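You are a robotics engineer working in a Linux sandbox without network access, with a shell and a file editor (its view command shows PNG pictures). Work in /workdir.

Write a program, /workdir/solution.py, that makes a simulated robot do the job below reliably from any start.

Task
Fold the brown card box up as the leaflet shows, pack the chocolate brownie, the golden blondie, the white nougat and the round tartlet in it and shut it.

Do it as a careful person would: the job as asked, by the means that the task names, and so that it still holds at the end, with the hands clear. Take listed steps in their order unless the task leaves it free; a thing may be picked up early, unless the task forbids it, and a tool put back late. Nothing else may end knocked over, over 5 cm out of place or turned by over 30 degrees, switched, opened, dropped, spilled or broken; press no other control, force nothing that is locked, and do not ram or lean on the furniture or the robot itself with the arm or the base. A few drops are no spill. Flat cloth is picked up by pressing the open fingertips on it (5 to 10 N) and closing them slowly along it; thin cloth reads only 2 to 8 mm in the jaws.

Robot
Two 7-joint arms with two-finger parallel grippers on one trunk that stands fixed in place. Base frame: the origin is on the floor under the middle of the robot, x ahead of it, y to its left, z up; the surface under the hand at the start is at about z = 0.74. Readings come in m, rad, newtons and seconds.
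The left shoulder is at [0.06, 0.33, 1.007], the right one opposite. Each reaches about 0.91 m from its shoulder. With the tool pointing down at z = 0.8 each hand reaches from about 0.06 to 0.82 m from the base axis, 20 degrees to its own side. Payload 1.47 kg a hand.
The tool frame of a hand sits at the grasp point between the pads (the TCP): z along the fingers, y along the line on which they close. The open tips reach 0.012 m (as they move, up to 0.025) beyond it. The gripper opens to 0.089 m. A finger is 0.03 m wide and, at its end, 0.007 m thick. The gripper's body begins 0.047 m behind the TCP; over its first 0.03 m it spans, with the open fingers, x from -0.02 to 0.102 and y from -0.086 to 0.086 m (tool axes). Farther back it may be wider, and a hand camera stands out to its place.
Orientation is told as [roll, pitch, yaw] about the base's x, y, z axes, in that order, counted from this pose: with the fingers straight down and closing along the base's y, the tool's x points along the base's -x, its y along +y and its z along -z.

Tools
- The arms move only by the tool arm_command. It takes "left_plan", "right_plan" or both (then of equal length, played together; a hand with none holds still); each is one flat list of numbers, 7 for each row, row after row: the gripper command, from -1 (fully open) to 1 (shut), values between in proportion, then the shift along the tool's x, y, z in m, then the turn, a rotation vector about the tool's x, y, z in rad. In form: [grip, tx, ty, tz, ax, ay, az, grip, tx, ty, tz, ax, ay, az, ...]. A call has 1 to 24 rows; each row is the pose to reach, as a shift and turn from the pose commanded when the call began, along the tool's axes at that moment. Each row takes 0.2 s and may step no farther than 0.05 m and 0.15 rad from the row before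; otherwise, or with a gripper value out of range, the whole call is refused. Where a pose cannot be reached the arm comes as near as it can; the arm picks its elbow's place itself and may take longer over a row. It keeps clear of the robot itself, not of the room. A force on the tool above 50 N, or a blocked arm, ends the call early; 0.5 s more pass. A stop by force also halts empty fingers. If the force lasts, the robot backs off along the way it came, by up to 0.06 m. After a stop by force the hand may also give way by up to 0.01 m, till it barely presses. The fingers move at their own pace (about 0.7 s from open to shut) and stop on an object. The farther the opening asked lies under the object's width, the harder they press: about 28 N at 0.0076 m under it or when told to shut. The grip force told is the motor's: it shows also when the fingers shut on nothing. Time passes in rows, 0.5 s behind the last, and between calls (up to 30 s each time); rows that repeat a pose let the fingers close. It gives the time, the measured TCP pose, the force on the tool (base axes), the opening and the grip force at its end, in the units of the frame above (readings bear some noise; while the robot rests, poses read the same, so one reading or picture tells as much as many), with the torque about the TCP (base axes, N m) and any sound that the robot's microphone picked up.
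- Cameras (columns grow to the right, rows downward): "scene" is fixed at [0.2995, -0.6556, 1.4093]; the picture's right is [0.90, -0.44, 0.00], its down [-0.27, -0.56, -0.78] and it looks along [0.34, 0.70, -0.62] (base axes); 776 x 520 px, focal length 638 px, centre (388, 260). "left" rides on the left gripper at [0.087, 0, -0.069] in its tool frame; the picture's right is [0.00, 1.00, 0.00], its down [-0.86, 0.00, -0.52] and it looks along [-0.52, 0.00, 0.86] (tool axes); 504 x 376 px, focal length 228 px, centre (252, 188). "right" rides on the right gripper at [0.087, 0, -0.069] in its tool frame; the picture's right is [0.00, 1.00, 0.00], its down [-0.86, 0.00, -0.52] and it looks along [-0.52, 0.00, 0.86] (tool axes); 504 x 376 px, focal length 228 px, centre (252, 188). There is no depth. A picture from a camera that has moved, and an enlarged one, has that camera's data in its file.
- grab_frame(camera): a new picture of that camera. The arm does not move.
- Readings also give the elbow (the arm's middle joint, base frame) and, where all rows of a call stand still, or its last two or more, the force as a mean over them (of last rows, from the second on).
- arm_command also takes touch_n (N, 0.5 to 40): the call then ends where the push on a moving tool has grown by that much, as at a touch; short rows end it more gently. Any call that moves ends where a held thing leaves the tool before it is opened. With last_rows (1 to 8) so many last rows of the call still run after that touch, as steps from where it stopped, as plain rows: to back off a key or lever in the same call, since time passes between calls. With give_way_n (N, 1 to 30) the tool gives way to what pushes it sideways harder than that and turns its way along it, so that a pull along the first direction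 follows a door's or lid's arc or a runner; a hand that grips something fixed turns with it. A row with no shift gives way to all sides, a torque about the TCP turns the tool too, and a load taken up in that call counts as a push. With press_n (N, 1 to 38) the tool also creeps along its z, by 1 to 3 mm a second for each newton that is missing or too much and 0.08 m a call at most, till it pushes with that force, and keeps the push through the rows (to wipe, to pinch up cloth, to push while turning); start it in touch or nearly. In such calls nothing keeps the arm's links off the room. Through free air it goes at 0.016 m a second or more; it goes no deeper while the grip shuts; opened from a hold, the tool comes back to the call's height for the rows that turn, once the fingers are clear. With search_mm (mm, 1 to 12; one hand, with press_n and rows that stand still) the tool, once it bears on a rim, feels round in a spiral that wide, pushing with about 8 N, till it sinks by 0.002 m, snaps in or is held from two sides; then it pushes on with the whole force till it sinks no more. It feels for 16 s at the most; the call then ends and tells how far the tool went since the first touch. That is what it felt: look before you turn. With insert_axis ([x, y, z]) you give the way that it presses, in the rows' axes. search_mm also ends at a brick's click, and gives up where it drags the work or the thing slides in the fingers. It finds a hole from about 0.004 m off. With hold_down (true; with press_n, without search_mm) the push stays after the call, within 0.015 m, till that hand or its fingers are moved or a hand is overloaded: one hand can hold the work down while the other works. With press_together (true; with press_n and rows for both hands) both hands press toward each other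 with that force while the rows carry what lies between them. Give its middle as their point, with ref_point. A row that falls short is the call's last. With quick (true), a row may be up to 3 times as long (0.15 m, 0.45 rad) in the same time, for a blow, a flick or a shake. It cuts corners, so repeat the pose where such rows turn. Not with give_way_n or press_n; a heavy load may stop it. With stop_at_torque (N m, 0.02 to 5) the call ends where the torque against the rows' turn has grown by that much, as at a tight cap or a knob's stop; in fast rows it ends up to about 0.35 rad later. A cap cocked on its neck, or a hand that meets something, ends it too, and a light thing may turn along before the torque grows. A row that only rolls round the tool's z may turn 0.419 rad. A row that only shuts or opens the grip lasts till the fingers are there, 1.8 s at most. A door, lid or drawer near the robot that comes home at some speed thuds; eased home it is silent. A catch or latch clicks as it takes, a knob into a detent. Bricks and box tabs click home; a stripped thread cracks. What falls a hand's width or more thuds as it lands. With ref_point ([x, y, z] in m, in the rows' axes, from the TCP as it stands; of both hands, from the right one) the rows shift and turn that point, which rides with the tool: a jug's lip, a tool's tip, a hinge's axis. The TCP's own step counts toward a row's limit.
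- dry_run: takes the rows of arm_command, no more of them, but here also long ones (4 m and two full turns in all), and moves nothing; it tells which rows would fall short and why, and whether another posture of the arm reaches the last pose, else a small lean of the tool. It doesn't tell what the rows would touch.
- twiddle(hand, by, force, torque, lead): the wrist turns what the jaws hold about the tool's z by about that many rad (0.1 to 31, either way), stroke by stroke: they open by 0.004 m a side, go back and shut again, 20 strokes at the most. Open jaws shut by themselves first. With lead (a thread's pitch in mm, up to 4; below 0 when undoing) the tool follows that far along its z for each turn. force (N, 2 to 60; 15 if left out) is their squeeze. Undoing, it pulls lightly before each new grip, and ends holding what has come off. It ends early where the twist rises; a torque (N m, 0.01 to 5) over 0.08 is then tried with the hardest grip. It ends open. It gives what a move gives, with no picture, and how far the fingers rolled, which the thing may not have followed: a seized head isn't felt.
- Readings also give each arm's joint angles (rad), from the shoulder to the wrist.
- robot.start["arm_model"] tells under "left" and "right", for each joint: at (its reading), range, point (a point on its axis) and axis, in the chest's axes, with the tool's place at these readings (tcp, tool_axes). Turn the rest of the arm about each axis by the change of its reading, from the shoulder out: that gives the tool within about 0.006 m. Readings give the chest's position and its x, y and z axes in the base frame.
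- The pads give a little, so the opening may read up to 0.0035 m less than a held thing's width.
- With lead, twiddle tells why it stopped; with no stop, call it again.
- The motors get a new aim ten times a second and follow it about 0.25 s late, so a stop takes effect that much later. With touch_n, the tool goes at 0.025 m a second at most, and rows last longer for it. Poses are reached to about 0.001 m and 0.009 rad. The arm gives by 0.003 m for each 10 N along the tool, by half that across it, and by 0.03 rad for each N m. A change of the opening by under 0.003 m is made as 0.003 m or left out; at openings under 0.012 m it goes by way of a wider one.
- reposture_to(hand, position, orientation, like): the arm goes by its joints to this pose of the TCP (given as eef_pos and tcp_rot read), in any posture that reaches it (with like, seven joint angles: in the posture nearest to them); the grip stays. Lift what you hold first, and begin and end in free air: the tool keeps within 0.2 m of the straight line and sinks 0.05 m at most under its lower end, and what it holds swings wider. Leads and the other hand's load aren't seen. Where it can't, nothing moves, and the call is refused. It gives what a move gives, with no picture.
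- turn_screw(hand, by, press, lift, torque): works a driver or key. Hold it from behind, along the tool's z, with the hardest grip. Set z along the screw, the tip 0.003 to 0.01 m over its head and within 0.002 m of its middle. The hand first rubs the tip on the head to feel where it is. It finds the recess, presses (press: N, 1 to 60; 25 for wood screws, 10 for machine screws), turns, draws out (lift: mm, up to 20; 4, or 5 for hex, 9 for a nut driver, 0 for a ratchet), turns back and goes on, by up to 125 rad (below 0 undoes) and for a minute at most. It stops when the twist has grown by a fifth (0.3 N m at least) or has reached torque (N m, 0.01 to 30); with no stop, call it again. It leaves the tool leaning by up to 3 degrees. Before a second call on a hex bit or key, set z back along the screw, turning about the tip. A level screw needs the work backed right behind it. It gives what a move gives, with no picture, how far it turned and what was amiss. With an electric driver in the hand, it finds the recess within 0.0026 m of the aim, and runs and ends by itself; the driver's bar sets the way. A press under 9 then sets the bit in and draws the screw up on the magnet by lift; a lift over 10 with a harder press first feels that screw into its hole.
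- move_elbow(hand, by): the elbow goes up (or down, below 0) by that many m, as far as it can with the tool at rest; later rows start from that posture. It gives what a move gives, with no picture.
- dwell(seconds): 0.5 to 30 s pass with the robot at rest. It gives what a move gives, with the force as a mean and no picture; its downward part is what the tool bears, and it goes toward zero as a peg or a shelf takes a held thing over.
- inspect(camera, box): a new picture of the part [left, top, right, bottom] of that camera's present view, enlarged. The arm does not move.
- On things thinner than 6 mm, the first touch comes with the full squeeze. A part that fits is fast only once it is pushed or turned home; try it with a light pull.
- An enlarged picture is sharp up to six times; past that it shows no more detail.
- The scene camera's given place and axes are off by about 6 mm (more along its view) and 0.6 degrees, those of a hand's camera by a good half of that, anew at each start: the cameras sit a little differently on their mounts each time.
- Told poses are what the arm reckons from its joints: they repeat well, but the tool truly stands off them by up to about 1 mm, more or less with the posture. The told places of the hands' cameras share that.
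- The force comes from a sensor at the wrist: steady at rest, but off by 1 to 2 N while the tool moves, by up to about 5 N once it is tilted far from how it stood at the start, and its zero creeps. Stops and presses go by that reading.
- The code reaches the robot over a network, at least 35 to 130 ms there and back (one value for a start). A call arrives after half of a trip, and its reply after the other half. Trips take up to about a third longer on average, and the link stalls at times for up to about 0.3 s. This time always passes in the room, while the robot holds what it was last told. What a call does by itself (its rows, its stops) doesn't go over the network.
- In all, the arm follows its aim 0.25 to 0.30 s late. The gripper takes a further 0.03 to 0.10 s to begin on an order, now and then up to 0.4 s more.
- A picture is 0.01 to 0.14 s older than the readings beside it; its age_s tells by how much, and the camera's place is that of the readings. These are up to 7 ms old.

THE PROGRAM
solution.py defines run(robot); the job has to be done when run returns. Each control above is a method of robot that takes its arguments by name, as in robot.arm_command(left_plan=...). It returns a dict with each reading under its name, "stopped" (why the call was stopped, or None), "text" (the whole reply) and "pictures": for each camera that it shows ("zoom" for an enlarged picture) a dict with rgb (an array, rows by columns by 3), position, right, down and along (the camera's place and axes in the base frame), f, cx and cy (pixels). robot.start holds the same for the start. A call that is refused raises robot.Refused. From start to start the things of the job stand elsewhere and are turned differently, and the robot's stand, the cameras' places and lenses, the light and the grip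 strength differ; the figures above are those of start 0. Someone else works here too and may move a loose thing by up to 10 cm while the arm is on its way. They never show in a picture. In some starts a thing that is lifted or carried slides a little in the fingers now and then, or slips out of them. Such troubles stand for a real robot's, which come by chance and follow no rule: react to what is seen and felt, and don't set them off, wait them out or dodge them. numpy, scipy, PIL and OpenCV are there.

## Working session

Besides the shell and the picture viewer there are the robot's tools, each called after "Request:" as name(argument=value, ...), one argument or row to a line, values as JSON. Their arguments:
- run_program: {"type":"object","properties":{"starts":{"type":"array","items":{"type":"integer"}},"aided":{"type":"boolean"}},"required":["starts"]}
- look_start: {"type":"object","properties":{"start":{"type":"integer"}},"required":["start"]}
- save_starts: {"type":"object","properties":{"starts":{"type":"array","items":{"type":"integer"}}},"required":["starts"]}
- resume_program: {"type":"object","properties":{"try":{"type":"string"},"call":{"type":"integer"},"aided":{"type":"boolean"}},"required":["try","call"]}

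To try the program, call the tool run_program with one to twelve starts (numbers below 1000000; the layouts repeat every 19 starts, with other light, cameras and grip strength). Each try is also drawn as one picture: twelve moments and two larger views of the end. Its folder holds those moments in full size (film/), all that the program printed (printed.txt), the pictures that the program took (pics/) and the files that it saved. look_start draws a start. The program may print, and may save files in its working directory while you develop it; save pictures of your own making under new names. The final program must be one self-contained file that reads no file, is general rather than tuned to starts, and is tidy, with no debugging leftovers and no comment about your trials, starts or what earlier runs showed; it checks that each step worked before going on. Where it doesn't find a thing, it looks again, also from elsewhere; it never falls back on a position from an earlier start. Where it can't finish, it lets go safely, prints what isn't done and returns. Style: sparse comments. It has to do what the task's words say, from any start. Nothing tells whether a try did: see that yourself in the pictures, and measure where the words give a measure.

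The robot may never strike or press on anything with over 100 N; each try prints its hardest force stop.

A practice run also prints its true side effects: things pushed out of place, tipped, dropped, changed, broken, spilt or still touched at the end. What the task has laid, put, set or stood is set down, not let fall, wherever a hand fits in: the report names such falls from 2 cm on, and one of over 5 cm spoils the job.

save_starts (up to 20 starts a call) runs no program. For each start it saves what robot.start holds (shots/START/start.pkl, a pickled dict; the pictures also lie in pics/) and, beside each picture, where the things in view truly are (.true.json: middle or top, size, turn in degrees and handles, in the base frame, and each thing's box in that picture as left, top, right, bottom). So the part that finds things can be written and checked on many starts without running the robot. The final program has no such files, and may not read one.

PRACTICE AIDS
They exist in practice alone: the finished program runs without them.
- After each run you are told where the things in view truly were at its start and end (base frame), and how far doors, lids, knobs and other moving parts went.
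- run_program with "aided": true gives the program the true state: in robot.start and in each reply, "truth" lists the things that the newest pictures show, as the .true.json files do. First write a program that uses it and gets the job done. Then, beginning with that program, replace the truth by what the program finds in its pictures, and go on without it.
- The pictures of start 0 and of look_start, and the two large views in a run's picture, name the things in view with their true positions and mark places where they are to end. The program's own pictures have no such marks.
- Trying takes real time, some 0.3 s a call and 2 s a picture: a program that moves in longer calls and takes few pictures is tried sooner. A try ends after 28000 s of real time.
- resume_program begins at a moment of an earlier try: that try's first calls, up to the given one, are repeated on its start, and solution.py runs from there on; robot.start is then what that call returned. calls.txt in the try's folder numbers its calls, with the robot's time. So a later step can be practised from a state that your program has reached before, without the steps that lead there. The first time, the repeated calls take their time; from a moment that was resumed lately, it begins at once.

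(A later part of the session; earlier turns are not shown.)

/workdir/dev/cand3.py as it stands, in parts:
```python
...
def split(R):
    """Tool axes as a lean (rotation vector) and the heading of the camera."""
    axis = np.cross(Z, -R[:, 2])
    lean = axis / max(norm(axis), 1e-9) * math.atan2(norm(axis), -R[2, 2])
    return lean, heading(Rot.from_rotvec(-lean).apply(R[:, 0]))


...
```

```bash
cd /workdir && cat dev/sheet2.py && echo ---- && cat dev/sheet3.py && ls runs | tail -30 && cmp solution.py dev/cand3.py && echo same
```

```text
import glob,os
from PIL import Image, ImageDraw
dirs=sorted(glob.glob('runs/075_start*')+glob.glob('runs/076_start*')+glob.glob('runs/077_start*'))
W,H=252,188
A=Image.new('RGB',(W*6,H*4));E=A.copy()
for i,d in enumerate(dirs):
    pics=sorted(glob.glob(d+'/pics/*.png'),key=lambda p:int(os.path.basename(p).split('_')[0]))
    names=[os.path.basename(p).split('_')[1][:-4] for p in pics]
    ks=[k for k in range(1,len(pics)) if names[k]=='zoom' and names[k-1]=='left']
    im=Image.open(pics[ks[-1]]).convert('RGB').resize((W,H));ImageDraw.Draw(im).text((4,4),d[-3:]+f' n={len(ks)}',fill='yellow')
    A.paste(im,(i%6*W,i//6*H))
    kz=[k for k in range(len(pics)) if names[k]=='zoom']
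    im=Image.open(pics[kz[-2]]).convert('RGB').resize((W,H));ImageDraw.Draw(im).text((4,4),d[-3:],fill='yellow')
    E.paste(im,(i%6*W,i//6*H))
    print(d[-3:],'left-only box views',len(ks),'lefts between:',[sum(n=='left' for n in names[a:b]) for a,b in zip(ks,ks[1:])],'two-hand views',sum(names[k]=='zoom' and names[k-1]=='right' for k in range(1,len(pics))))
A.save('view/packed.png');E.save('view/ends.png')
----
import glob,os,sys
from PIL import Image, ImageDraw
def seq(d,a,b):
    pics=sorted(glob.glob(d+'/pics/*.png'),key=lambda p:int(os.path.basename(p).split('_')[0]))
    names=[os.path.basename(p).split('_')[1][:-4] for p in pics]
    ks=[k for k in range(1,len(pics)) if names[k]=='zoom' and names[k-1]=='left']
    return [pics[k] for k in range(ks[a]+1,ks[b]) if names[k]=='left']
def sheet(fs,out,n=7,W=224,H=167):
    A=Image.new('RGB',(W*n,H*((len(fs)+n-1)//n)))
    for i,f in enumerate(fs):
        im=Image.open(f).convert('RGB').resize((W,H));ImageDraw.Draw(im).text((4,4),f.split('start')[1][:3]+' '+os.path.basename(f)[:3],fill='red')
        A.paste(im,(i%n*W,i//n*H))
    A.save(out)
sheet(seq('runs/077_start128',0,7)+seq('runs/076_start112',0,4),'view/o.png')
sheet(seq('runs/076_start123',2,3)+seq('runs/076_start121',3,4)+seq('runs/077_start126',0,4),'view/o2.png')
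076_start114
076_start115
076_start116
076_start117
076_start118
076_start119
076_start120
076_start121
076_start122
076_start123
077_start124
077_start125
077_start126
077_start127
077_start128
077_start129
077_start130
078_start128
079_start138
079_start139
079_start140
079_start141
079_start142
079_start143
079_start144
079_start145
079_start146
079_start147
079_start148
079_start149
same
```

```bash
cd /workdir && sed -i "s#^dirs=.*#dirs=sorted(glob.glob('runs/079_start*')+glob.glob('runs/080_start*'))#" dev/sheet2.py && python3 dev/sheet2.py && ls runs/079_start138 && tail -n 20 runs/079_start141/printed.txt
```

```text
138 left-only box views 5 lefts between: [3, 3, 3, 3] two-hand views 10
139 left-only box views 5 lefts between: [3, 3, 3, 3] two-hand views 11
140 left-only box views 5 lefts between: [3, 3, 3, 3] two-hand views 8
141 left-only box views 5 lefts between: [5, 3, 3, 3] two-hand views 8
142 left-only box views 5 lefts between: [3, 3, 3, 3] two-hand views 8
143 left-only box views 5 lefts between: [3, 3, 3, 3] two-hand views 11
144 left-only box views 5 lefts between: [3, 3, 3, 3] two-hand views 8
145 left-only box views 5 lefts between: [3, 7, 3, 3] two-hand views 9
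146 left-only box views 6 lefts between: [5, 3, 3, 3, 4] two-hand views 8
147 left-only box views 5 lefts between: [3, 3, 3, 3] two-hand views 8
148 left-only box views 5 lefts between: [3, 3, 3, 3] two-hand views 8
149 left-only box views 5 lefts between: [3, 3, 3, 3] two-hand views 10
calls.txt
film
film.png
pics
printed.txt
solution.py
The box is folded, packed and shut.
```

Request:
run_program(
  starts=[150,151,152,153,154,155,156],
)

```text
start 150: the program ran to its end; ended at 828 s after 460 calls; force stops 0; side effects: none; picture: runs/080_start150/film.png
truly, at the start (base frame, m): brown card box middle [0.605, -0.15, 0.741], turned -121.0 degrees; chocolate brownie middle [0.739, 0.14, 0.76], turned 128.0 degrees; brown card box inside top [0.606, -0.151, 0.743], turned -121.0 degrees; golden blondie middle [0.69, 0.215, 0.76], turned 118.0 degrees; white nougat middle [0.664, 0.09, 0.76], turned 121.0 degrees; round tartlet middle [0.615, 0.165, 0.76], turned 124.0 degrees; square board middle [0.677, 0.152, 0.745], turned 124.0 degrees; brown card box right front ear middle [0.462, -0.192, 0.741], turned to -0.0 degrees (shut 90.0, open 0.0); brown card box inner wall middle [0.475, -0.074, 0.741], turned to 0.0 degrees (shut 90.0, open 0.0); brown card box wall top middle [0.497, -0.086, 0.741], turned to -0.0 degrees (shut 90.0, open 0.0); brown card box left front ear middle [0.572, -0.004, 0.741], turned to -0.0 degrees (shut 90.0, open 0.0); brown card box front wall middle [0.519, -0.1, 0.741], turned to -0.0 degrees (shut 90.0, open 0.0); brown card box right side middle [0.549, -0.244, 0.741], turned to 0.0 degrees (shut 90.0, open 0.0); brown card box left side middle [0.66, -0.056, 0.741], turned to 0.0 degrees (shut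 90.0, open 0.0)
truly, at the end (base frame, m): brown card box middle [0.513, -0.176, 0.741], turned -106.0 degrees; brown card box inside top [0.514, -0.177, 0.743], turned -106.0 degrees; brown card box right side middle [0.489, -0.26, 0.764], turned to 89.7 degrees (shut 90.0, open 0.0); brown card box right lid wing middle [0.494, -0.257, 0.766], turned to 87.6 degrees (shut 90.0, open 0.0); brown card box right front ear middle [0.426, -0.212, 0.764], turned to 89.6 degrees (shut 90.0, open 0.0); brown card box right back ear middle [0.565, -0.254, 0.764], turned to 94.5 degrees (shut 90.0, open 0.0); square board middle [0.677, 0.152, 0.745], turned 124.0 degrees; brown card box lid middle [0.518, -0.178, 0.783], turned to 93.8 degrees (shut 90.0, open 0.0); brown card box wall top middle [0.442, -0.156, 0.787], turned to 89.7 degrees (shut 90.0, open 0.0); brown card box inner wall middle [0.446, -0.157, 0.764], turned to 89.4 degrees (shut 90.0, open 0.0); brown card box lid flap middle [0.449, -0.158, 0.762], turned to 86.2 degrees (shut 90.0, open 0.0); brown card box front wall middle [0.439, -0.155, 0.764], turned to 89.4 degrees (shut 90.0, open 0.0); brown card box left side middle [0.536, -0.093, 0.764], turned to 89.7 degrees (shut 90.0, open 0.0); brown card box back wall middle [0.587, -0.197, 0.764], turned to 88.9 degrees (shut 90.0, open 0.0); brown card box left lid wing middle [0.539, -0.098, 0.766], turned to 87.6 degrees (shut 90.0, open 0.0)
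truly, parts that move: brown card box right front ear turns from 90 (shut) to 0 (open) degrees: -0 at the start, -15.6 to 148.8 on the way, 89.6 at the end; brown card box inner wall turns from 90 (shut) to 0 (open) degrees: 0 at the start, 0 to 123.6 on the way, 89.4 at the end; brown card box wall top turns from 90 (shut) to 0 (open) degrees: -0 at the start, -0 to 93.6 on the way, 89.7 at the end; brown card box left front ear turns from 90 (shut) to 0 (open) degrees: -0 at the start, -10 to 149.4 on the way, 89.6 at the end; brown card box front wall turns from 90 (shut) to 0 (open) degrees: -0 at the start, -0.1 to 91.9 on the way, 89.4 at the end; brown card box right side turns from 90 (shut) to 0 (open) degrees: 0 at the start, 0 to 141.7 on the way, 89.7 at the end; brown card box left side turns from 90 (shut) to 0 (open) degrees: 0 at the start, 0 to 139.2 on the way, 89.7 at the end; brown card box right back ear turns from 90 (shut) to 0 (open) degrees: 0 at the start, -15.5 to 161.6 on the way, 94.5 at the end
The box is folded, packed and shut.

start 151: the program ran to its end; ended at 740 s after 428 calls; force stops 0; side effects: none; picture: runs/080_start151/film.png
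truly, at the start (base frame, m): brown card box middle [0.471, -0.279, 0.741], turned -80.0 degrees; chocolate brownie middle [0.401, 0.172, 0.76], turned -8.0 degrees; brown card box inside top [0.473, -0.279, 0.743], turned -80.0 degrees; golden blondie middle [0.489, 0.153, 0.76], turned -18.0 degrees; white nougat middle [0.419, 0.26, 0.76], turned -15.0 degrees; round tartlet middle [0.507, 0.241, 0.76], turned -12.0 degrees; brown card box left front ear middle [0.352, -0.19, 0.741], turned to -0.0 degrees (shut 90.0, open 0.0); brown card box left side middle [0.452, -0.172, 0.741], turned to 0.0 degrees (shut 90.0, open 0.0); brown card box front wall middle [0.374, -0.297, 0.741], turned to -0.0 degrees (shut 90.0, open 0.0); square board middle [0.454, 0.207, 0.745], turned -12.0 degrees; brown card box wall top middle [0.348, -0.301, 0.741], turned to -0.0 degrees (shut 90.0, open 0.0); brown card box inner wall middle [0.323, -0.305, 0.741], turned to -0.0 degrees (shut 90.0, open 0.0); brown card box left back ear middle [0.55, -0.155, 0.741], turned to 0.0 degrees (shut 90.0, open 0.0); brown card box back wall middle [0.569, -0.262, 0.741], turned to -0.0 degrees (shut 90.0, open 0.0); brown card box right front ear middle [0.39, -0.404, 0.741], turned to -0.0 degrees (shut 90.0, open 0.0); brown card box right side middle [0.49, -0.387, 0.741], turned to 0.0 degrees (shut 90.0, open 0.0)
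truly, at the end (base frame, m): brown card box middle [0.47, -0.165, 0.741], turned -105.0 degrees; brown card box inside top [0.471, -0.165, 0.743], turned -105.0 degrees; square board middle [0.454, 0.207, 0.745], turned -12.0 degrees; brown card box right side middle [0.447, -0.248, 0.764], turned to 89.6 degrees (shut 90.0, open 0.0); brown card box right lid wing middle [0.451, -0.245, 0.766], turned to 87.6 degrees (shut 90.0, open 0.0); brown card box right back ear middle [0.523, -0.242, 0.764], turned to 94.1 degrees (shut 90.0, open 0.0); brown card box right front ear middle [0.384, -0.202, 0.764], turned to 89.6 degrees (shut 90.0, open 0.0); brown card box lid middle [0.474, -0.166, 0.783], turned to 92.6 degrees (shut 90.0, open 0.0); brown card box left side middle [0.492, -0.081, 0.764], turned to 89.6 degrees (shut 90.0, open 0.0); brown card box left lid wing middle [0.494, -0.085, 0.766], turned to 87.6 degrees (shut 90.0, open 0.0); brown card box wall top middle [0.399, -0.146, 0.787], turned to 83.9 degrees (shut 90.0, open 0.0); brown card box back wall middle [0.544, -0.184, 0.764], turned to 90.1 degrees (shut 90.0, open 0.0); brown card box inner wall middle [0.402, -0.147, 0.765], turned to 95.1 degrees (shut 90.0, open 0.0); brown card box lid flap middle [0.406, -0.147, 0.762], turned to 87.7 degrees (shut 90.0, open 0.0); brown card box front wall middle [0.395, -0.145, 0.764], turned to 89.4 degrees (shut 90.0, open 0.0)
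truly, parts that move: brown card box left front ear turns from 90 (shut) to 0 (open) degrees: -0 at the start, -8.9 to 148.4 on the way, 89.6 at the end; brown card box left side turns from 90 (shut) to 0 (open) degrees: 0 at the start, 0 to 138.7 on the way, 89.6 at the end; brown card box front wall turns from 90 (shut) to 0 (open) degrees: -0 at the start, -0.1 to 91.3 on the way, 89.4 at the end; brown card box wall top turns from 90 (shut) to 0 (open) degrees: -0 at the start, -0 to 88.4 on the way, 83.9 at the end; brown card box inner wall turns from 90 (shut) to 0 (open) degrees: -0 at the start, -0 to 122.9 on the way, 95.1 at the end; brown card box left back ear turns from 90 (shut) to 0 (open) degrees: 0 at the start, -8.9 to 160.7 on the way, 93.8 at the end; brown card box back wall turns from 90 (shut) to 0 (open) degrees: -0 at the start, -2.1 to 90.7 on the way, 90.1 at the end; brown card box right front ear turns from 90 (shut) to 0 (open) degrees: -0 at the start, -17 to 148.4 on the way, 89.6 at the end
The box is folded, packed and shut.

start 152: the program ran to its end; ended at 750 s after 415 calls; force stops 0; side effects: none; picture: runs/080_start152/film.png
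truly, at the start (base frame, m): brown card box middle [0.552, -0.172, 0.741], turned -98.0 degrees; chocolate brownie middle [0.665, 0.176, 0.76], turned 151.0 degrees; brown card box inside top [0.553, -0.172, 0.743], turned -98.0 degrees; golden blondie middle [0.589, 0.224, 0.76], turned 141.0 degrees; white nougat middle [0.617, 0.1, 0.76], turned 144.0 degrees; round tartlet middle [0.541, 0.148, 0.76], turned 147.0 degrees; brown card box wall top middle [0.428, -0.154, 0.741], turned to -0.0 degrees (shut 90.0, open 0.0); brown card box front wall middle [0.453, -0.158, 0.741], turned to -0.0 degrees (shut 90.0, open 0.0); brown card box inner wall middle [0.403, -0.151, 0.741], turned to 0.0 degrees (shut 90.0, open 0.0); brown card box left front ear middle [0.466, -0.05, 0.741], turned to -0.0 degrees (shut 90.0, open 0.0); brown card box right front ear middle [0.436, -0.266, 0.741], turned to -0.0 degrees (shut 90.0, open 0.0); brown card box left side middle [0.567, -0.063, 0.741], turned to 0.0 degrees (shut 90.0, open 0.0); brown card box right side middle [0.537, -0.28, 0.741], turned to 0.0 degrees (shut 90.0, open 0.0); square board middle [0.603, 0.162, 0.745], turned 147.0 degrees; brown card box back wall middle [0.65, -0.185, 0.741], turned to -0.0 degrees (shut 90.0, open 0.0); brown card box left back ear middle [0.664, -0.077, 0.741], turned to 0.0 degrees (shut 90.0, open 0.0)
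truly, at the end (base frame, m): brown card box inside top [0.473, -0.164, 0.743], turned -105.0 degrees; square board middle [0.603, 0.162, 0.745], turned 147.0 degrees; brown card box right side middle [0.448, -0.247, 0.764], turned to 89.7 degrees (shut 90.0, open 0.0); brown card box right lid wing middle [0.453, -0.245, 0.766], turned to 87.6 degrees (shut 90.0, open 0.0); brown card box right back ear middle [0.524, -0.242, 0.764], turned to 94.9 degrees (shut 90.0, open 0.0); brown card box right front ear middle [0.385, -0.201, 0.764], turned to 89.6 degrees (shut 90.0, open 0.0); brown card box left side middle [0.494, -0.08, 0.764], turned to 89.7 degrees (shut 90.0, open 0.0); brown card box lid middle [0.476, -0.165, 0.783], turned to 93.3 degrees (shut 90.0, open 0.0); brown card box left lid wing middle [0.496, -0.085, 0.766], turned to 87.6 degrees (shut 90.0, open 0.0); brown card box wall top middle [0.4, -0.144, 0.787], turned to 88.3 degrees (shut 90.0, open 0.0); brown card box back wall middle [0.545, -0.184, 0.764], turned to 89.3 degrees (shut 90.0, open 0.0); brown card box inner wall middle [0.404, -0.145, 0.765], turned to 90.8 degrees (shut 90.0, open 0.0); brown card box lid flap middle [0.408, -0.146, 0.762], turned to 86.7 degrees (shut 90.0, open 0.0); brown card box front wall middle [0.397, -0.144, 0.764], turned to 89.3 degrees (shut 90.0, open 0.0)
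truly, parts that move: brown card box wall top turns from 90 (shut) to 0 (open) degrees: -0 at the start, -0 to 92.7 on the way, 88.3 at the end; brown card box front wall turns from 90 (shut) to 0 (open) degrees: -0 at the start, -0.1 to 91.8 on the way, 89.3 at the end; brown card box inner wall turns from 90 (shut) to 0 (open) degrees: 0 at the start, 0 to 125.4 on the way, 90.8 at the end; brown card box left front ear turns from 90 (shut) to 0 (open) degrees: -0 at the start, -9.5 to 148 on the way, 89.6 at the end; brown card box right front ear turns from 90 (shut) to 0 (open) degrees: -0 at the start, -11.7 to 148.2 on the way, 89.6 at the end; brown card box left side turns from 90 (shut) to 0 (open) degrees: 0 at the start, 0 to 139 on the way, 89.7 at the end; brown card box right side turns from 90 (shut) to 0 (open) degrees: 0 at the start, 0 to 140 on the way, 89.7 at the end; brown card box back wall turns from 90 (shut) to 0 (open) degrees: -0 at the start, -2.1 to 90.7 on the way, 89.3 at the end
The box is folded, packed and shut.

start 153: the program ran to its end; ended at 828 s after 481 calls; force stops 1, the hardest at 50 N; side effects: none; picture: runs/080_start153/film.png
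truly, at the start (base frame, m): brown card box middle [0.587, -0.208, 0.741], turned 154.0 degrees; chocolate brownie middle [0.429, 0.156, 0.76], turned -23.0 degrees; brown card box inside top [0.586, -0.209, 0.743], turned 154.0 degrees; golden blondie middle [0.509, 0.116, 0.76], turned -33.0 degrees; white nougat middle [0.47, 0.237, 0.76], turned -30.0 degrees; round tartlet middle [0.55, 0.196, 0.76], turned -27.0 degrees; brown card box back wall middle [0.543, -0.297, 0.741], turned to -0.0 degrees (shut 90.0, open 0.0); brown card box right back ear middle [0.446, -0.248, 0.741], turned to 0.0 degrees (shut 90.0, open 0.0); brown card box right side middle [0.489, -0.16, 0.741], turned to 0.0 degrees (shut 90.0, open 0.0); brown card box lid middle [0.502, -0.381, 0.741], turned to 0.0 degrees (shut 90.0, open 0.0); brown card box right lid wing middle [0.412, -0.34, 0.741], turned to 0.0 degrees (shut 90.0, open 0.0); brown card box left back ear middle [0.641, -0.344, 0.741], turned to 0.0 degrees (shut 90.0, open 0.0); brown card box left side middle [0.685, -0.256, 0.741], turned to 0.0 degrees (shut 90.0, open 0.0); brown card box left lid wing middle [0.59, -0.428, 0.741], turned to 0.0 degrees (shut 90.0, open 0.0); brown card box front wall middle [0.631, -0.119, 0.741], turned to -0.0 degrees (shut 90.0, open 0.0); square board middle [0.49, 0.176, 0.745], turned -27.0 degrees
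truly, at the end (base frame, m): brown card box inside top [0.475, -0.166, 0.743], turned -106.0 degrees; square board middle [0.49, 0.176, 0.745], turned -27.0 degrees; brown card box right side middle [0.45, -0.249, 0.764], turned to 89.7 degrees (shut 90.0, open 0.0); brown card box right lid wing middle [0.454, -0.246, 0.766], turned to 87.6 degrees (shut 90.0, open 0.0); brown card box right back ear middle [0.525, -0.244, 0.764], turned to 93.8 degrees (shut 90.0, open 0.0); brown card box right front ear middle [0.387, -0.202, 0.764], turned to 89.6 degrees (shut 90.0, open 0.0); brown card box lid middle [0.479, -0.167, 0.783], turned to 93.4 degrees (shut 90.0, open 0.0); brown card box left side middle [0.497, -0.083, 0.764], turned to 89.7 degrees (shut 90.0, open 0.0); brown card box left lid wing middle [0.5, -0.087, 0.766], turned to 87.6 degrees (shut 90.0, open 0.0); brown card box wall top middle [0.403, -0.146, 0.787], turned to 89.0 degrees (shut 90.0, open 0.0); brown card box back wall middle [0.547, -0.187, 0.764], turned to 89.2 degrees (shut 90.0, open 0.0); brown card box inner wall middle [0.406, -0.147, 0.764], turned to 90.1 degrees (shut 90.0, open 0.0); brown card box lid flap middle [0.41, -0.148, 0.762], turned to 86.6 degrees (shut 90.0, open 0.0); brown card box front wall middle [0.4, -0.145, 0.764], turned to 89.3 degrees (shut 90.0, open 0.0)
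truly, parts that move: brown card box back wall turns from 90 (shut) to 0 (open) degrees: -0 at the start, -2.1 to 90.7 on the way, 89.2 at the end; brown card box right back ear turns from 90 (shut) to 0 (open) degrees: 0 at the start, -16.3 to 161.1 on the way, 93.8 at the end; brown card box right side turns from 90 (shut) to 0 (open) degrees: 0 at the start, 0 to 141.9 on the way, 89.7 at the end; brown card box lid turns from 90 (shut) to 0 (open) degrees: 0 at the start, -1.7 to 93.4 on the way, 93.4 at the end; brown card box right lid wing turns from 90 (shut) to 0 (open) degrees: 0 at the start, 0 to 97.5 on the way, 87.6 at the end; brown card box left back ear turns from 90 (shut) to 0 (open) degrees: 0 at the start, -8.9 to 160.8 on the way, 93.8 at the end; brown card box left side turns from 90 (shut) to 0 (open) degrees: 0 at the start, 0 to 138.7 on the way, 89.7 at the end; brown card box left lid wing turns from 90 (shut) to 0 (open) degrees: 0 at the start, 0 to 100.3 on the way, 87.6 at the end
The box is folded, packed and shut.

start 154: the program ran to its end; ended at 738 s after 427 calls; force stops 0; side effects: none; picture: runs/080_start154/film.png
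truly, at the start (base frame, m): brown card box middle [0.539, -0.055, 0.741], turned -86.0 degrees; chocolate brownie middle [0.549, 0.183, 0.76], turned 7.0 degrees; brown card box inside top [0.541, -0.055, 0.743], turned -86.0 degrees; golden blondie middle [0.639, 0.188, 0.76], turned -3.0 degrees; white nougat middle [0.544, 0.273, 0.76], turned 0.0 degrees; round tartlet middle [0.633, 0.278, 0.76], turned 3.0 degrees; brown card box right side middle [0.546, -0.164, 0.741], turned to 0.0 degrees (shut 90.0, open 0.0); brown card box back wall middle [0.638, -0.049, 0.741], turned to -0.0 degrees (shut 90.0, open 0.0); brown card box front wall middle [0.44, -0.061, 0.741], turned to -0.0 degrees (shut 90.0, open 0.0); brown card box right back ear middle [0.645, -0.158, 0.741], turned to 0.0 degrees (shut 90.0, open 0.0); brown card box right front ear middle [0.445, -0.17, 0.741], turned to -0.0 degrees (shut 90.0, open 0.0); brown card box wall top middle [0.414, -0.063, 0.741], turned to -0.0 degrees (shut 90.0, open 0.0); brown card box left side middle [0.533, 0.054, 0.741], turned to 0.0 degrees (shut 90.0, open 0.0); brown card box inner wall middle [0.389, -0.064, 0.741], turned to -0.0 degrees (shut 90.0, open 0.0); brown card box left back ear middle [0.631, 0.06, 0.741], turned to 0.0 degrees (shut 90.0, open 0.0); brown card box left front ear middle [0.431, 0.048, 0.741], turned to -0.0 degrees (shut 90.0, open 0.0)
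truly, at the end (base frame, m): brown card box inside top [0.515, -0.175, 0.743], turned -105.0 degrees; square board middle [0.591, 0.231, 0.745], turned 3.0 degrees; brown card box right side middle [0.491, -0.259, 0.764], turned to 89.6 degrees (shut 90.0, open 0.0); brown card box right lid wing middle [0.494, -0.256, 0.766], turned to 87.6 degrees (shut 90.0, open 0.0); brown card box right front ear middle [0.427, -0.212, 0.764], turned to 89.6 degrees (shut 90.0, open 0.0); brown card box right back ear middle [0.566, -0.253, 0.764], turned to 93.9 degrees (shut 90.0, open 0.0); brown card box lid middle [0.518, -0.176, 0.783], turned to 92.6 degrees (shut 90.0, open 0.0); brown card box wall top middle [0.442, -0.156, 0.787], turned to 89.4 degrees (shut 90.0, open 0.0); brown card box inner wall middle [0.446, -0.157, 0.764], turned to 89.7 degrees (shut 90.0, open 0.0); brown card box lid flap middle [0.45, -0.157, 0.762], turned to 87.5 degrees (shut 90.0, open 0.0); brown card box front wall middle [0.439, -0.155, 0.764], turned to 89.4 degrees (shut 90.0, open 0.0); brown card box left side middle [0.536, -0.091, 0.764], turned to 89.6 degrees (shut 90.0, open 0.0); brown card box left lid wing middle [0.538, -0.096, 0.766], turned to 87.6 degrees (shut 90.0, open 0.0); brown card box back wall middle [0.587, -0.195, 0.764], turned to 90.0 degrees (shut 90.0, open 0.0)
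truly, parts that move: brown card box right side turns from 90 (shut) to 0 (open) degrees: 0 at the start, 0 to 139 on the way, 89.6 at the end; brown card box back wall turns from 90 (shut) to 0 (open) degrees: -0 at the start, -2.1 to 90.7 on the way, 90 at the end; brown card box front wall turns from 90 (shut) to 0 (open) degrees: -0 at the start, -0.1 to 92.2 on the way, 89.4 at the end; brown card box right back ear turns from 90 (shut) to 0 (open) degrees: 0 at the start, -9.5 to 161.7 on the way, 93.9 at the end; brown card box right front ear turns from 90 (shut) to 0 (open) degrees: -0 at the start, -9.5 to 148.9 on the way, 89.6 at the end; brown card box wall top turns from 90 (shut) to 0 (open) degrees: -0 at the start, -0 to 93.6 on the way, 89.4 at the end; brown card box left side turns from 90 (shut) to 0 (open) degrees: 0 at the start, 0 to 140.4 on the way, 89.6 at the end; brown card box inner wall turns from 90 (shut) to 0 (open) degrees: -0 at the start, -0 to 123.7 on the way, 89.7 at the end
The box is folded, packed and shut.

start 155: the program ran to its end; ended at 736 s after 422 calls; force stops 0; side effects: none; picture: runs/080_start155/film.png
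truly, at the start (base frame, m): brown card box middle [0.493, -0.055, 0.741], turned -148.0 degrees; chocolate brownie middle [0.401, 0.326, 0.76], turned -67.0 degrees; brown card box inside top [0.494, -0.056, 0.743], turned -148.0 degrees; golden blondie middle [0.43, 0.241, 0.76], turned -77.0 degrees; white nougat middle [0.486, 0.356, 0.76], turned -74.0 degrees; round tartlet middle [0.515, 0.27, 0.76], turned -71.0 degrees; brown card box front wall middle [0.44, 0.029, 0.741], turned to -0.0 degrees (shut 90.0, open 0.0); brown card box wall top middle [0.426, 0.051, 0.741], turned to -0.0 degrees (shut 90.0, open 0.0); brown card box inner wall middle [0.413, 0.073, 0.741], turned to 0.0 degrees (shut 90.0, open 0.0); brown card box left front ear middle [0.531, 0.089, 0.741], turned to -0.0 degrees (shut 90.0, open 0.0); brown card box left side middle [0.585, 0.003, 0.741], turned to 0.0 degrees (shut 90.0, open 0.0); brown card box right front ear middle [0.347, -0.027, 0.741], turned to -0.0 degrees (shut 90.0, open 0.0); brown card box right side middle [0.4, -0.113, 0.741], turned to 0.0 degrees (shut 90.0, open 0.0); brown card box back wall middle [0.546, -0.139, 0.741], turned to -0.0 degrees (shut 90.0, open 0.0); brown card box left back ear middle [0.638, -0.081, 0.741], turned to 0.0 degrees (shut 90.0, open 0.0); brown card box right back ear middle [0.453, -0.196, 0.741], turned to 0.0 degrees (shut 90.0, open 0.0)
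truly, at the end (base frame, m): brown card box inside top [0.474, -0.163, 0.743], turned -104.0 degrees; square board middle [0.458, 0.298, 0.745], turned -71.0 degrees; brown card box right side middle [0.452, -0.246, 0.764], turned to 89.6 degrees (shut 90.0, open 0.0); brown card box right lid wing middle [0.456, -0.243, 0.766], turned to 87.6 degrees (shut 90.0, open 0.0); brown card box right back ear middle [0.527, -0.239, 0.764], turned to 93.9 degrees (shut 90.0, open 0.0); brown card box right front ear middle [0.388, -0.201, 0.764], turned to 89.6 degrees (shut 90.0, open 0.0); brown card box left side middle [0.493, -0.078, 0.764], turned to 89.6 degrees (shut 90.0, open 0.0); brown card box left lid wing middle [0.495, -0.083, 0.766], turned to 87.6 degrees (shut 90.0, open 0.0); brown card box lid middle [0.477, -0.163, 0.783], turned to 92.4 degrees (shut 90.0, open 0.0); brown card box wall top middle [0.401, -0.145, 0.787], turned to 88.9 degrees (shut 90.0, open 0.0); brown card box back wall middle [0.547, -0.181, 0.764], turned to 90.3 degrees (shut 90.0, open 0.0); brown card box inner wall middle [0.405, -0.146, 0.764], turned to 90.2 degrees (shut 90.0, open 0.0); brown card box lid flap middle [0.408, -0.146, 0.762], turned to 87.9 degrees (shut 90.0, open 0.0); brown card box front wall middle [0.398, -0.144, 0.764], turned to 89.3 degrees (shut 90.0, open 0.0)
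truly, parts that move: brown card box front wall turns from 90 (shut) to 0 (open) degrees: -0 at the start, -0.1 to 91.8 on the way, 89.3 at the end; brown card box wall top turns from 90 (shut) to 0 (open) degrees: -0 at the start, -0 to 93.6 on the way, 88.9 at the end; brown card box inner wall turns from 90 (shut) to 0 (open) degrees: 0 at the start, 0 to 124.9 on the way, 90.2 at the end; brown card box left front ear turns from 90 (shut) to 0 (open) degrees: -0 at the start, -9.1 to 149 on the way, 89.6 at the end; brown card box left side turns from 90 (shut) to 0 (open) degrees: 0 at the start, 0 to 138.8 on the way, 89.6 at the end; brown card box right front ear turns from 90 (shut) to 0 (open) degrees: -0 at the start, -15.8 to 148.7 on the way, 89.6 at the end; brown card box right side turns from 90 (shut) to 0 (open) degrees: 0 at the start, 0 to 141.7 on the way, 89.6 at the end; brown card box back wall turns from 90 (shut) to 0 (open) degrees: -0 at the start, -2.1 to 90.7 on the way, 90.3 at the end
The box is folded, packed and shut.

start 156: the program ran to its end; ended at 805 s after 469 calls; force stops 0; side effects: none; picture: runs/080_start156/film.png
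truly, at the start (base frame, m): brown card box middle [0.55, -0.148, 0.741], turned -176.0 degrees; chocolate brownie middle [0.401, 0.298, 0.76], turned -36.0 degrees; brown card box inside top [0.55, -0.15, 0.743], turned -176.0 degrees; golden blondie middle [0.47, 0.24, 0.76], turned -46.0 degrees; white nougat middle [0.459, 0.367, 0.76], turned -43.0 degrees; round tartlet middle [0.528, 0.309, 0.76], turned -40.0 degrees; brown card box right front ear middle [0.435, -0.054, 0.741], turned to -0.0 degrees (shut 90.0, open 0.0); brown card box right side middle [0.441, -0.155, 0.741], turned to 0.0 degrees (shut 90.0, open 0.0); brown card box front wall middle [0.544, -0.049, 0.741], turned to -0.0 degrees (shut 90.0, open 0.0); brown card box wall top middle [0.542, -0.023, 0.741], turned to -0.0 degrees (shut 90.0, open 0.0); brown card box inner wall middle [0.54, 0.002, 0.741], turned to 0.0 degrees (shut 90.0, open 0.0); brown card box right back ear middle [0.448, -0.254, 0.741], turned to 0.0 degrees (shut 90.0, open 0.0); brown card box back wall middle [0.556, -0.247, 0.741], turned to -0.0 degrees (shut 90.0, open 0.0); brown card box left front ear middle [0.652, -0.04, 0.741], turned to -0.0 degrees (shut 90.0, open 0.0); brown card box left side middle [0.659, -0.141, 0.741], turned to 0.0 degrees (shut 90.0, open 0.0); square board middle [0.465, 0.304, 0.745], turned -40.0 degrees
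truly, at the end (base frame, m): brown card box inside top [0.475, -0.166, 0.743], turned -104.0 degrees; square board middle [0.465, 0.304, 0.745], turned -40.0 degrees; brown card box right side middle [0.452, -0.25, 0.764], turned to 89.7 degrees (shut 90.0, open 0.0); brown card box right lid wing middle [0.456, -0.247, 0.766], turned to 87.6 degrees (shut 90.0, open 0.0); brown card box right back ear middle [0.527, -0.243, 0.764], turned to 95.2 degrees (shut 90.0, open 0.0); brown card box right front ear middle [0.388, -0.204, 0.764], turned to 89.6 degrees (shut 90.0, open 0.0); brown card box lid middle [0.478, -0.167, 0.783], turned to 93.6 degrees (shut 90.0, open 0.0); brown card box left side middle [0.494, -0.082, 0.764], turned to 89.7 degrees (shut 90.0, open 0.0); brown card box left lid wing middle [0.497, -0.087, 0.766], turned to 87.6 degrees (shut 90.0, open 0.0); brown card box wall top middle [0.402, -0.148, 0.787], turned to 89.1 degrees (shut 90.0, open 0.0); brown card box back wall middle [0.548, -0.185, 0.764], turned to 89.1 degrees (shut 90.0, open 0.0); brown card box inner wall middle [0.405, -0.149, 0.764], turned to 90.0 degrees (shut 90.0, open 0.0); brown card box lid flap middle [0.409, -0.15, 0.762], turned to 86.4 degrees (shut 90.0, open 0.0); brown card box front wall middle [0.398, -0.147, 0.764], turned to 89.3 degrees (shut 90.0, open 0.0)
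truly, parts that move: brown card box right front ear turns from 90 (shut) to 0 (open) degrees: -0 at the start, -17.3 to 149.1 on the way, 89.6 at the end; brown card box right side turns from 90 (shut) to 0 (open) degrees: 0 at the start, 0 to 142.2 on the way, 89.7 at the end; brown card box front wall turns from 90 (shut) to 0 (open) degrees: -0 at the start, -0.1 to 91.1 on the way, 89.3 at the end; brown card box wall top turns from 90 (shut) to 0 (open) degrees: -0 at the start, -0 to 93.8 on the way, 89.1 at the end; brown card box inner wall turns from 90 (shut) to 0 (open) degrees: 0 at the start, 0 to 125.9 on the way, 90 at the end; brown card box right back ear turns from 90 (shut) to 0 (open) degrees: 0 at the start, -17.3 to 163.2 on the way, 95.2 at the end; brown card box back wall turns from 90 (shut) to 0 (open) degrees: -0 at the start, -2.1 to 90.7 on the way, 89.1 at the end; brown card box left front ear turns from 90 (shut) to 0 (open) degrees: -0 at the start, -8.3 to 149.7 on the way, 89.6 at the end
The box is folded, packed and shut.
```

```bash
cd /workdir && python3 dev/sheet2.py
```

```text
138 left-only box views 5 lefts between: [3, 3, 3, 3] two-hand views 10
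139 left-only box views 5 lefts between: [3, 3, 3, 3] two-hand views 11
140 left-only box views 5 lefts between: [3, 3, 3, 3] two-hand views 8
141 left-only box views 5 lefts between: [5, 3, 3, 3] two-hand views 8
142 left-only box views 5 lefts between: [3, 3, 3, 3] two-hand views 8
143 left-only box views 5 lefts between: [3, 3, 3, 3] two-hand views 11
144 left-only box views 5 lefts between: [3, 3, 3, 3] two-hand views 8
145 left-only box views 5 lefts between: [3, 7, 3, 3] two-hand views 9
146 left-only box views 6 lefts between: [5, 3, 3, 3, 4] two-hand views 8
147 left-only box views 5 lefts between: [3, 3, 3, 3] two-hand views 8
148 left-only box views 5 lefts between: [3, 3, 3, 3] two-hand views 8
149 left-only box views 5 lefts between: [3, 3, 3, 3] two-hand views 10
150 left-only box views 5 lefts between: [3, 3, 3, 3] two-hand views 11
151 left-only box views 5 lefts between: [3, 3, 6, 3] two-hand views 8
152 left-only box views 5 lefts between: [3, 3, 3, 3] two-hand views 9
153 left-only box views 5 lefts between: [3, 3, 3, 3] two-hand views 9
154 left-only box views 5 lefts between: [3, 3, 3, 3] two-hand views 10
155 left-only box views 5 lefts between: [3, 3, 3, 3] two-hand views 8
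156 left-only box views 5 lefts between: [3, 3, 3, 3] two-hand views 8
```

View /workdir/view/packed.png

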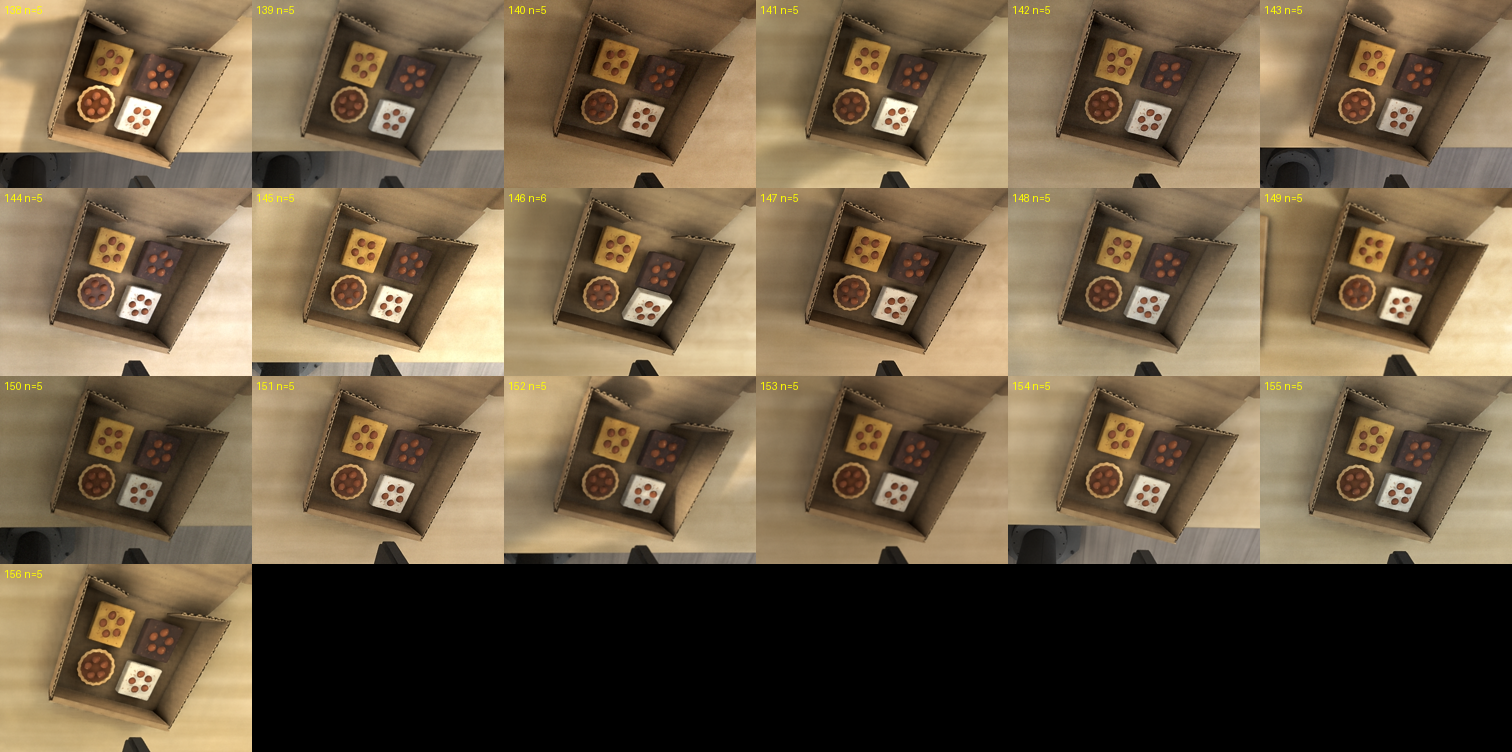

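View /workdir/view/ends.png

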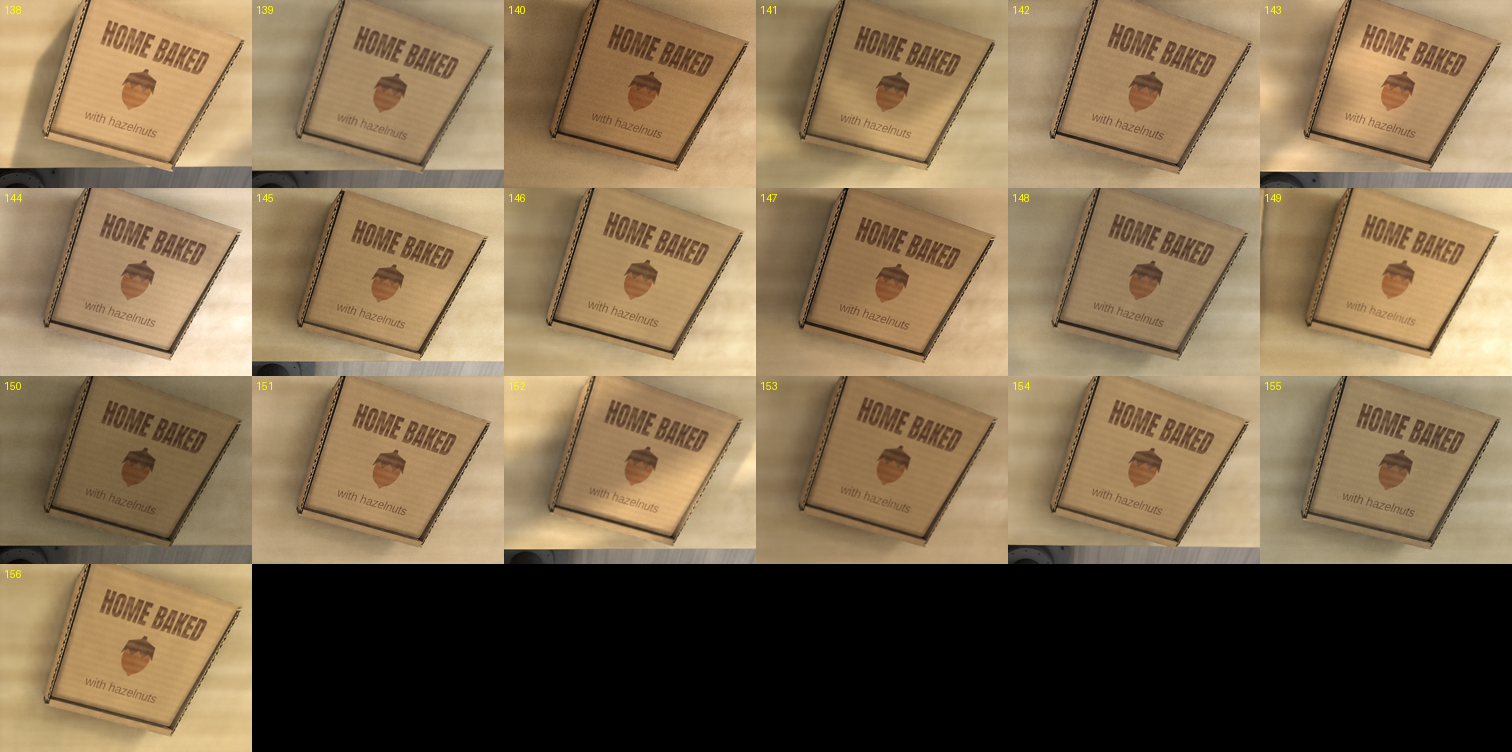

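```bash
cd /workdir && python3 - <<'E'
import glob,os
from PIL import Image, ImageDraw
d='runs/079_start146'
pics=sorted(glob.glob(d+'/pics/*.png'),key=lambda p:int(os.path.basename(p).split('_')[0]))
names=[os.path.basename(p).split('_')[1][:-4] for p in pics]
ks=[k for k in range(1,len(pics)) if names[k]=='zoom' and names[k-1]=='left']
print([os.path.basename(pics[k]) for k in ks])
W,H=504,376
A=Image.new('RGB',(W*3,H*2))
for i,k in enumerate(ks):
    im=Image.open(pics[k]).convert('RGB').resize((W,H));ImageDraw.Draw(im).text((4,4),os.path.basename(pics[k]),fill='red');A.paste(im,(i%3*W,i//3*H))
A.save('view/o146.png')
fs=[pics[k] for k in range(ks[0]+1,ks[-1]) if names[k]=='left']
W,H,n=252,188,6
A=Image.new('RGB',(W*n,H*((len(fs)+n-1)//n)))
for i,f in enumerate(fs):
    im=Image.open(f).convert('RGB').resize((W,H));ImageDraw.Draw(im).text((4,4),os.path.basename(f),fill='red');A.paste(im,(i%n*W,i//n*H))
A.save('view/o146b.png')
E
head -c 1500 runs/080_start153/calls.txt; echo; grep -n -i "stop\|force" runs/080_start153/calls.txt | cut -c1-300 | head -20
```

```text
['337_zoom.png', '363_zoom.png', '382_zoom.png', '401_zoom.png', '421_zoom.png', '445_zoom.png']
1 4.2 s reposture_to
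2 8.0 s reposture_to
3 9.6 s arm_command
4 10.7 s reposture_to
5 11.9 s reposture_to
6 12.0 s grab_frame
7 12.1 s grab_frame
8 15.0 s arm_command
9 15.8 s reposture_to
10 15.9 s grab_frame
11 19.8 s arm_command
12 21.5 s arm_command
13 22.7 s arm_command
14 23.7 s arm_command
15 24.6 s arm_command
16 25.4 s arm_command
17 26.2 s arm_command
18 27.1 s arm_command
19 27.9 s arm_command
20 29.0 s arm_command
21 30.1 s arm_command
22 31.2 s arm_command
23 32.3 s arm_command
24 33.4 s arm_command
25 34.4 s arm_command
26 35.4 s arm_command
27 36.5 s arm_command
28 38.0 s arm_command
29 39.3 s arm_command
30 42.1 s arm_command
31 43.2 s reposture_to
32 45.4 s arm_command
33 46.3 s reposture_to
34 46.4 s grab_frame
35 50.4 s arm_command
36 51.8 s arm_command
37 53.1 s arm_command
38 54.1 s arm_command
39 54.9 s arm_command
40 55.8 s arm_command
41 56.6 s arm_command
42 57.4 s arm_command
43 58.5 s arm_command
44 59.5 s arm_command
45 60.5 s arm_command
46 61.6 s arm_command
47 63.8 s arm_command
48 66.1 s arm_command
49 67.7 s arm_command
50 69.1 s reposture_to
51 70.5 s reposture_to
52 72.1 s arm_command
53 73.4 s reposture_to
54 74.6 s reposture_to
55 74.7 s grab_frame
56 74.8 s grab_frame
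57 78.1 s arm_command
58 78.9 s reposture_to
59 79.0 s grab_frame
60 82.9 s arm_command
61 84.3 s arm_command
62 85.6 s arm_command
63 86.4 s arm_command
64 87.3 s arm_command
65 88.1 s arm_command
66 88.9 s arm_command
67 89.7 s arm_command
68 90.8 s arm_command
69 91.8 s a
```

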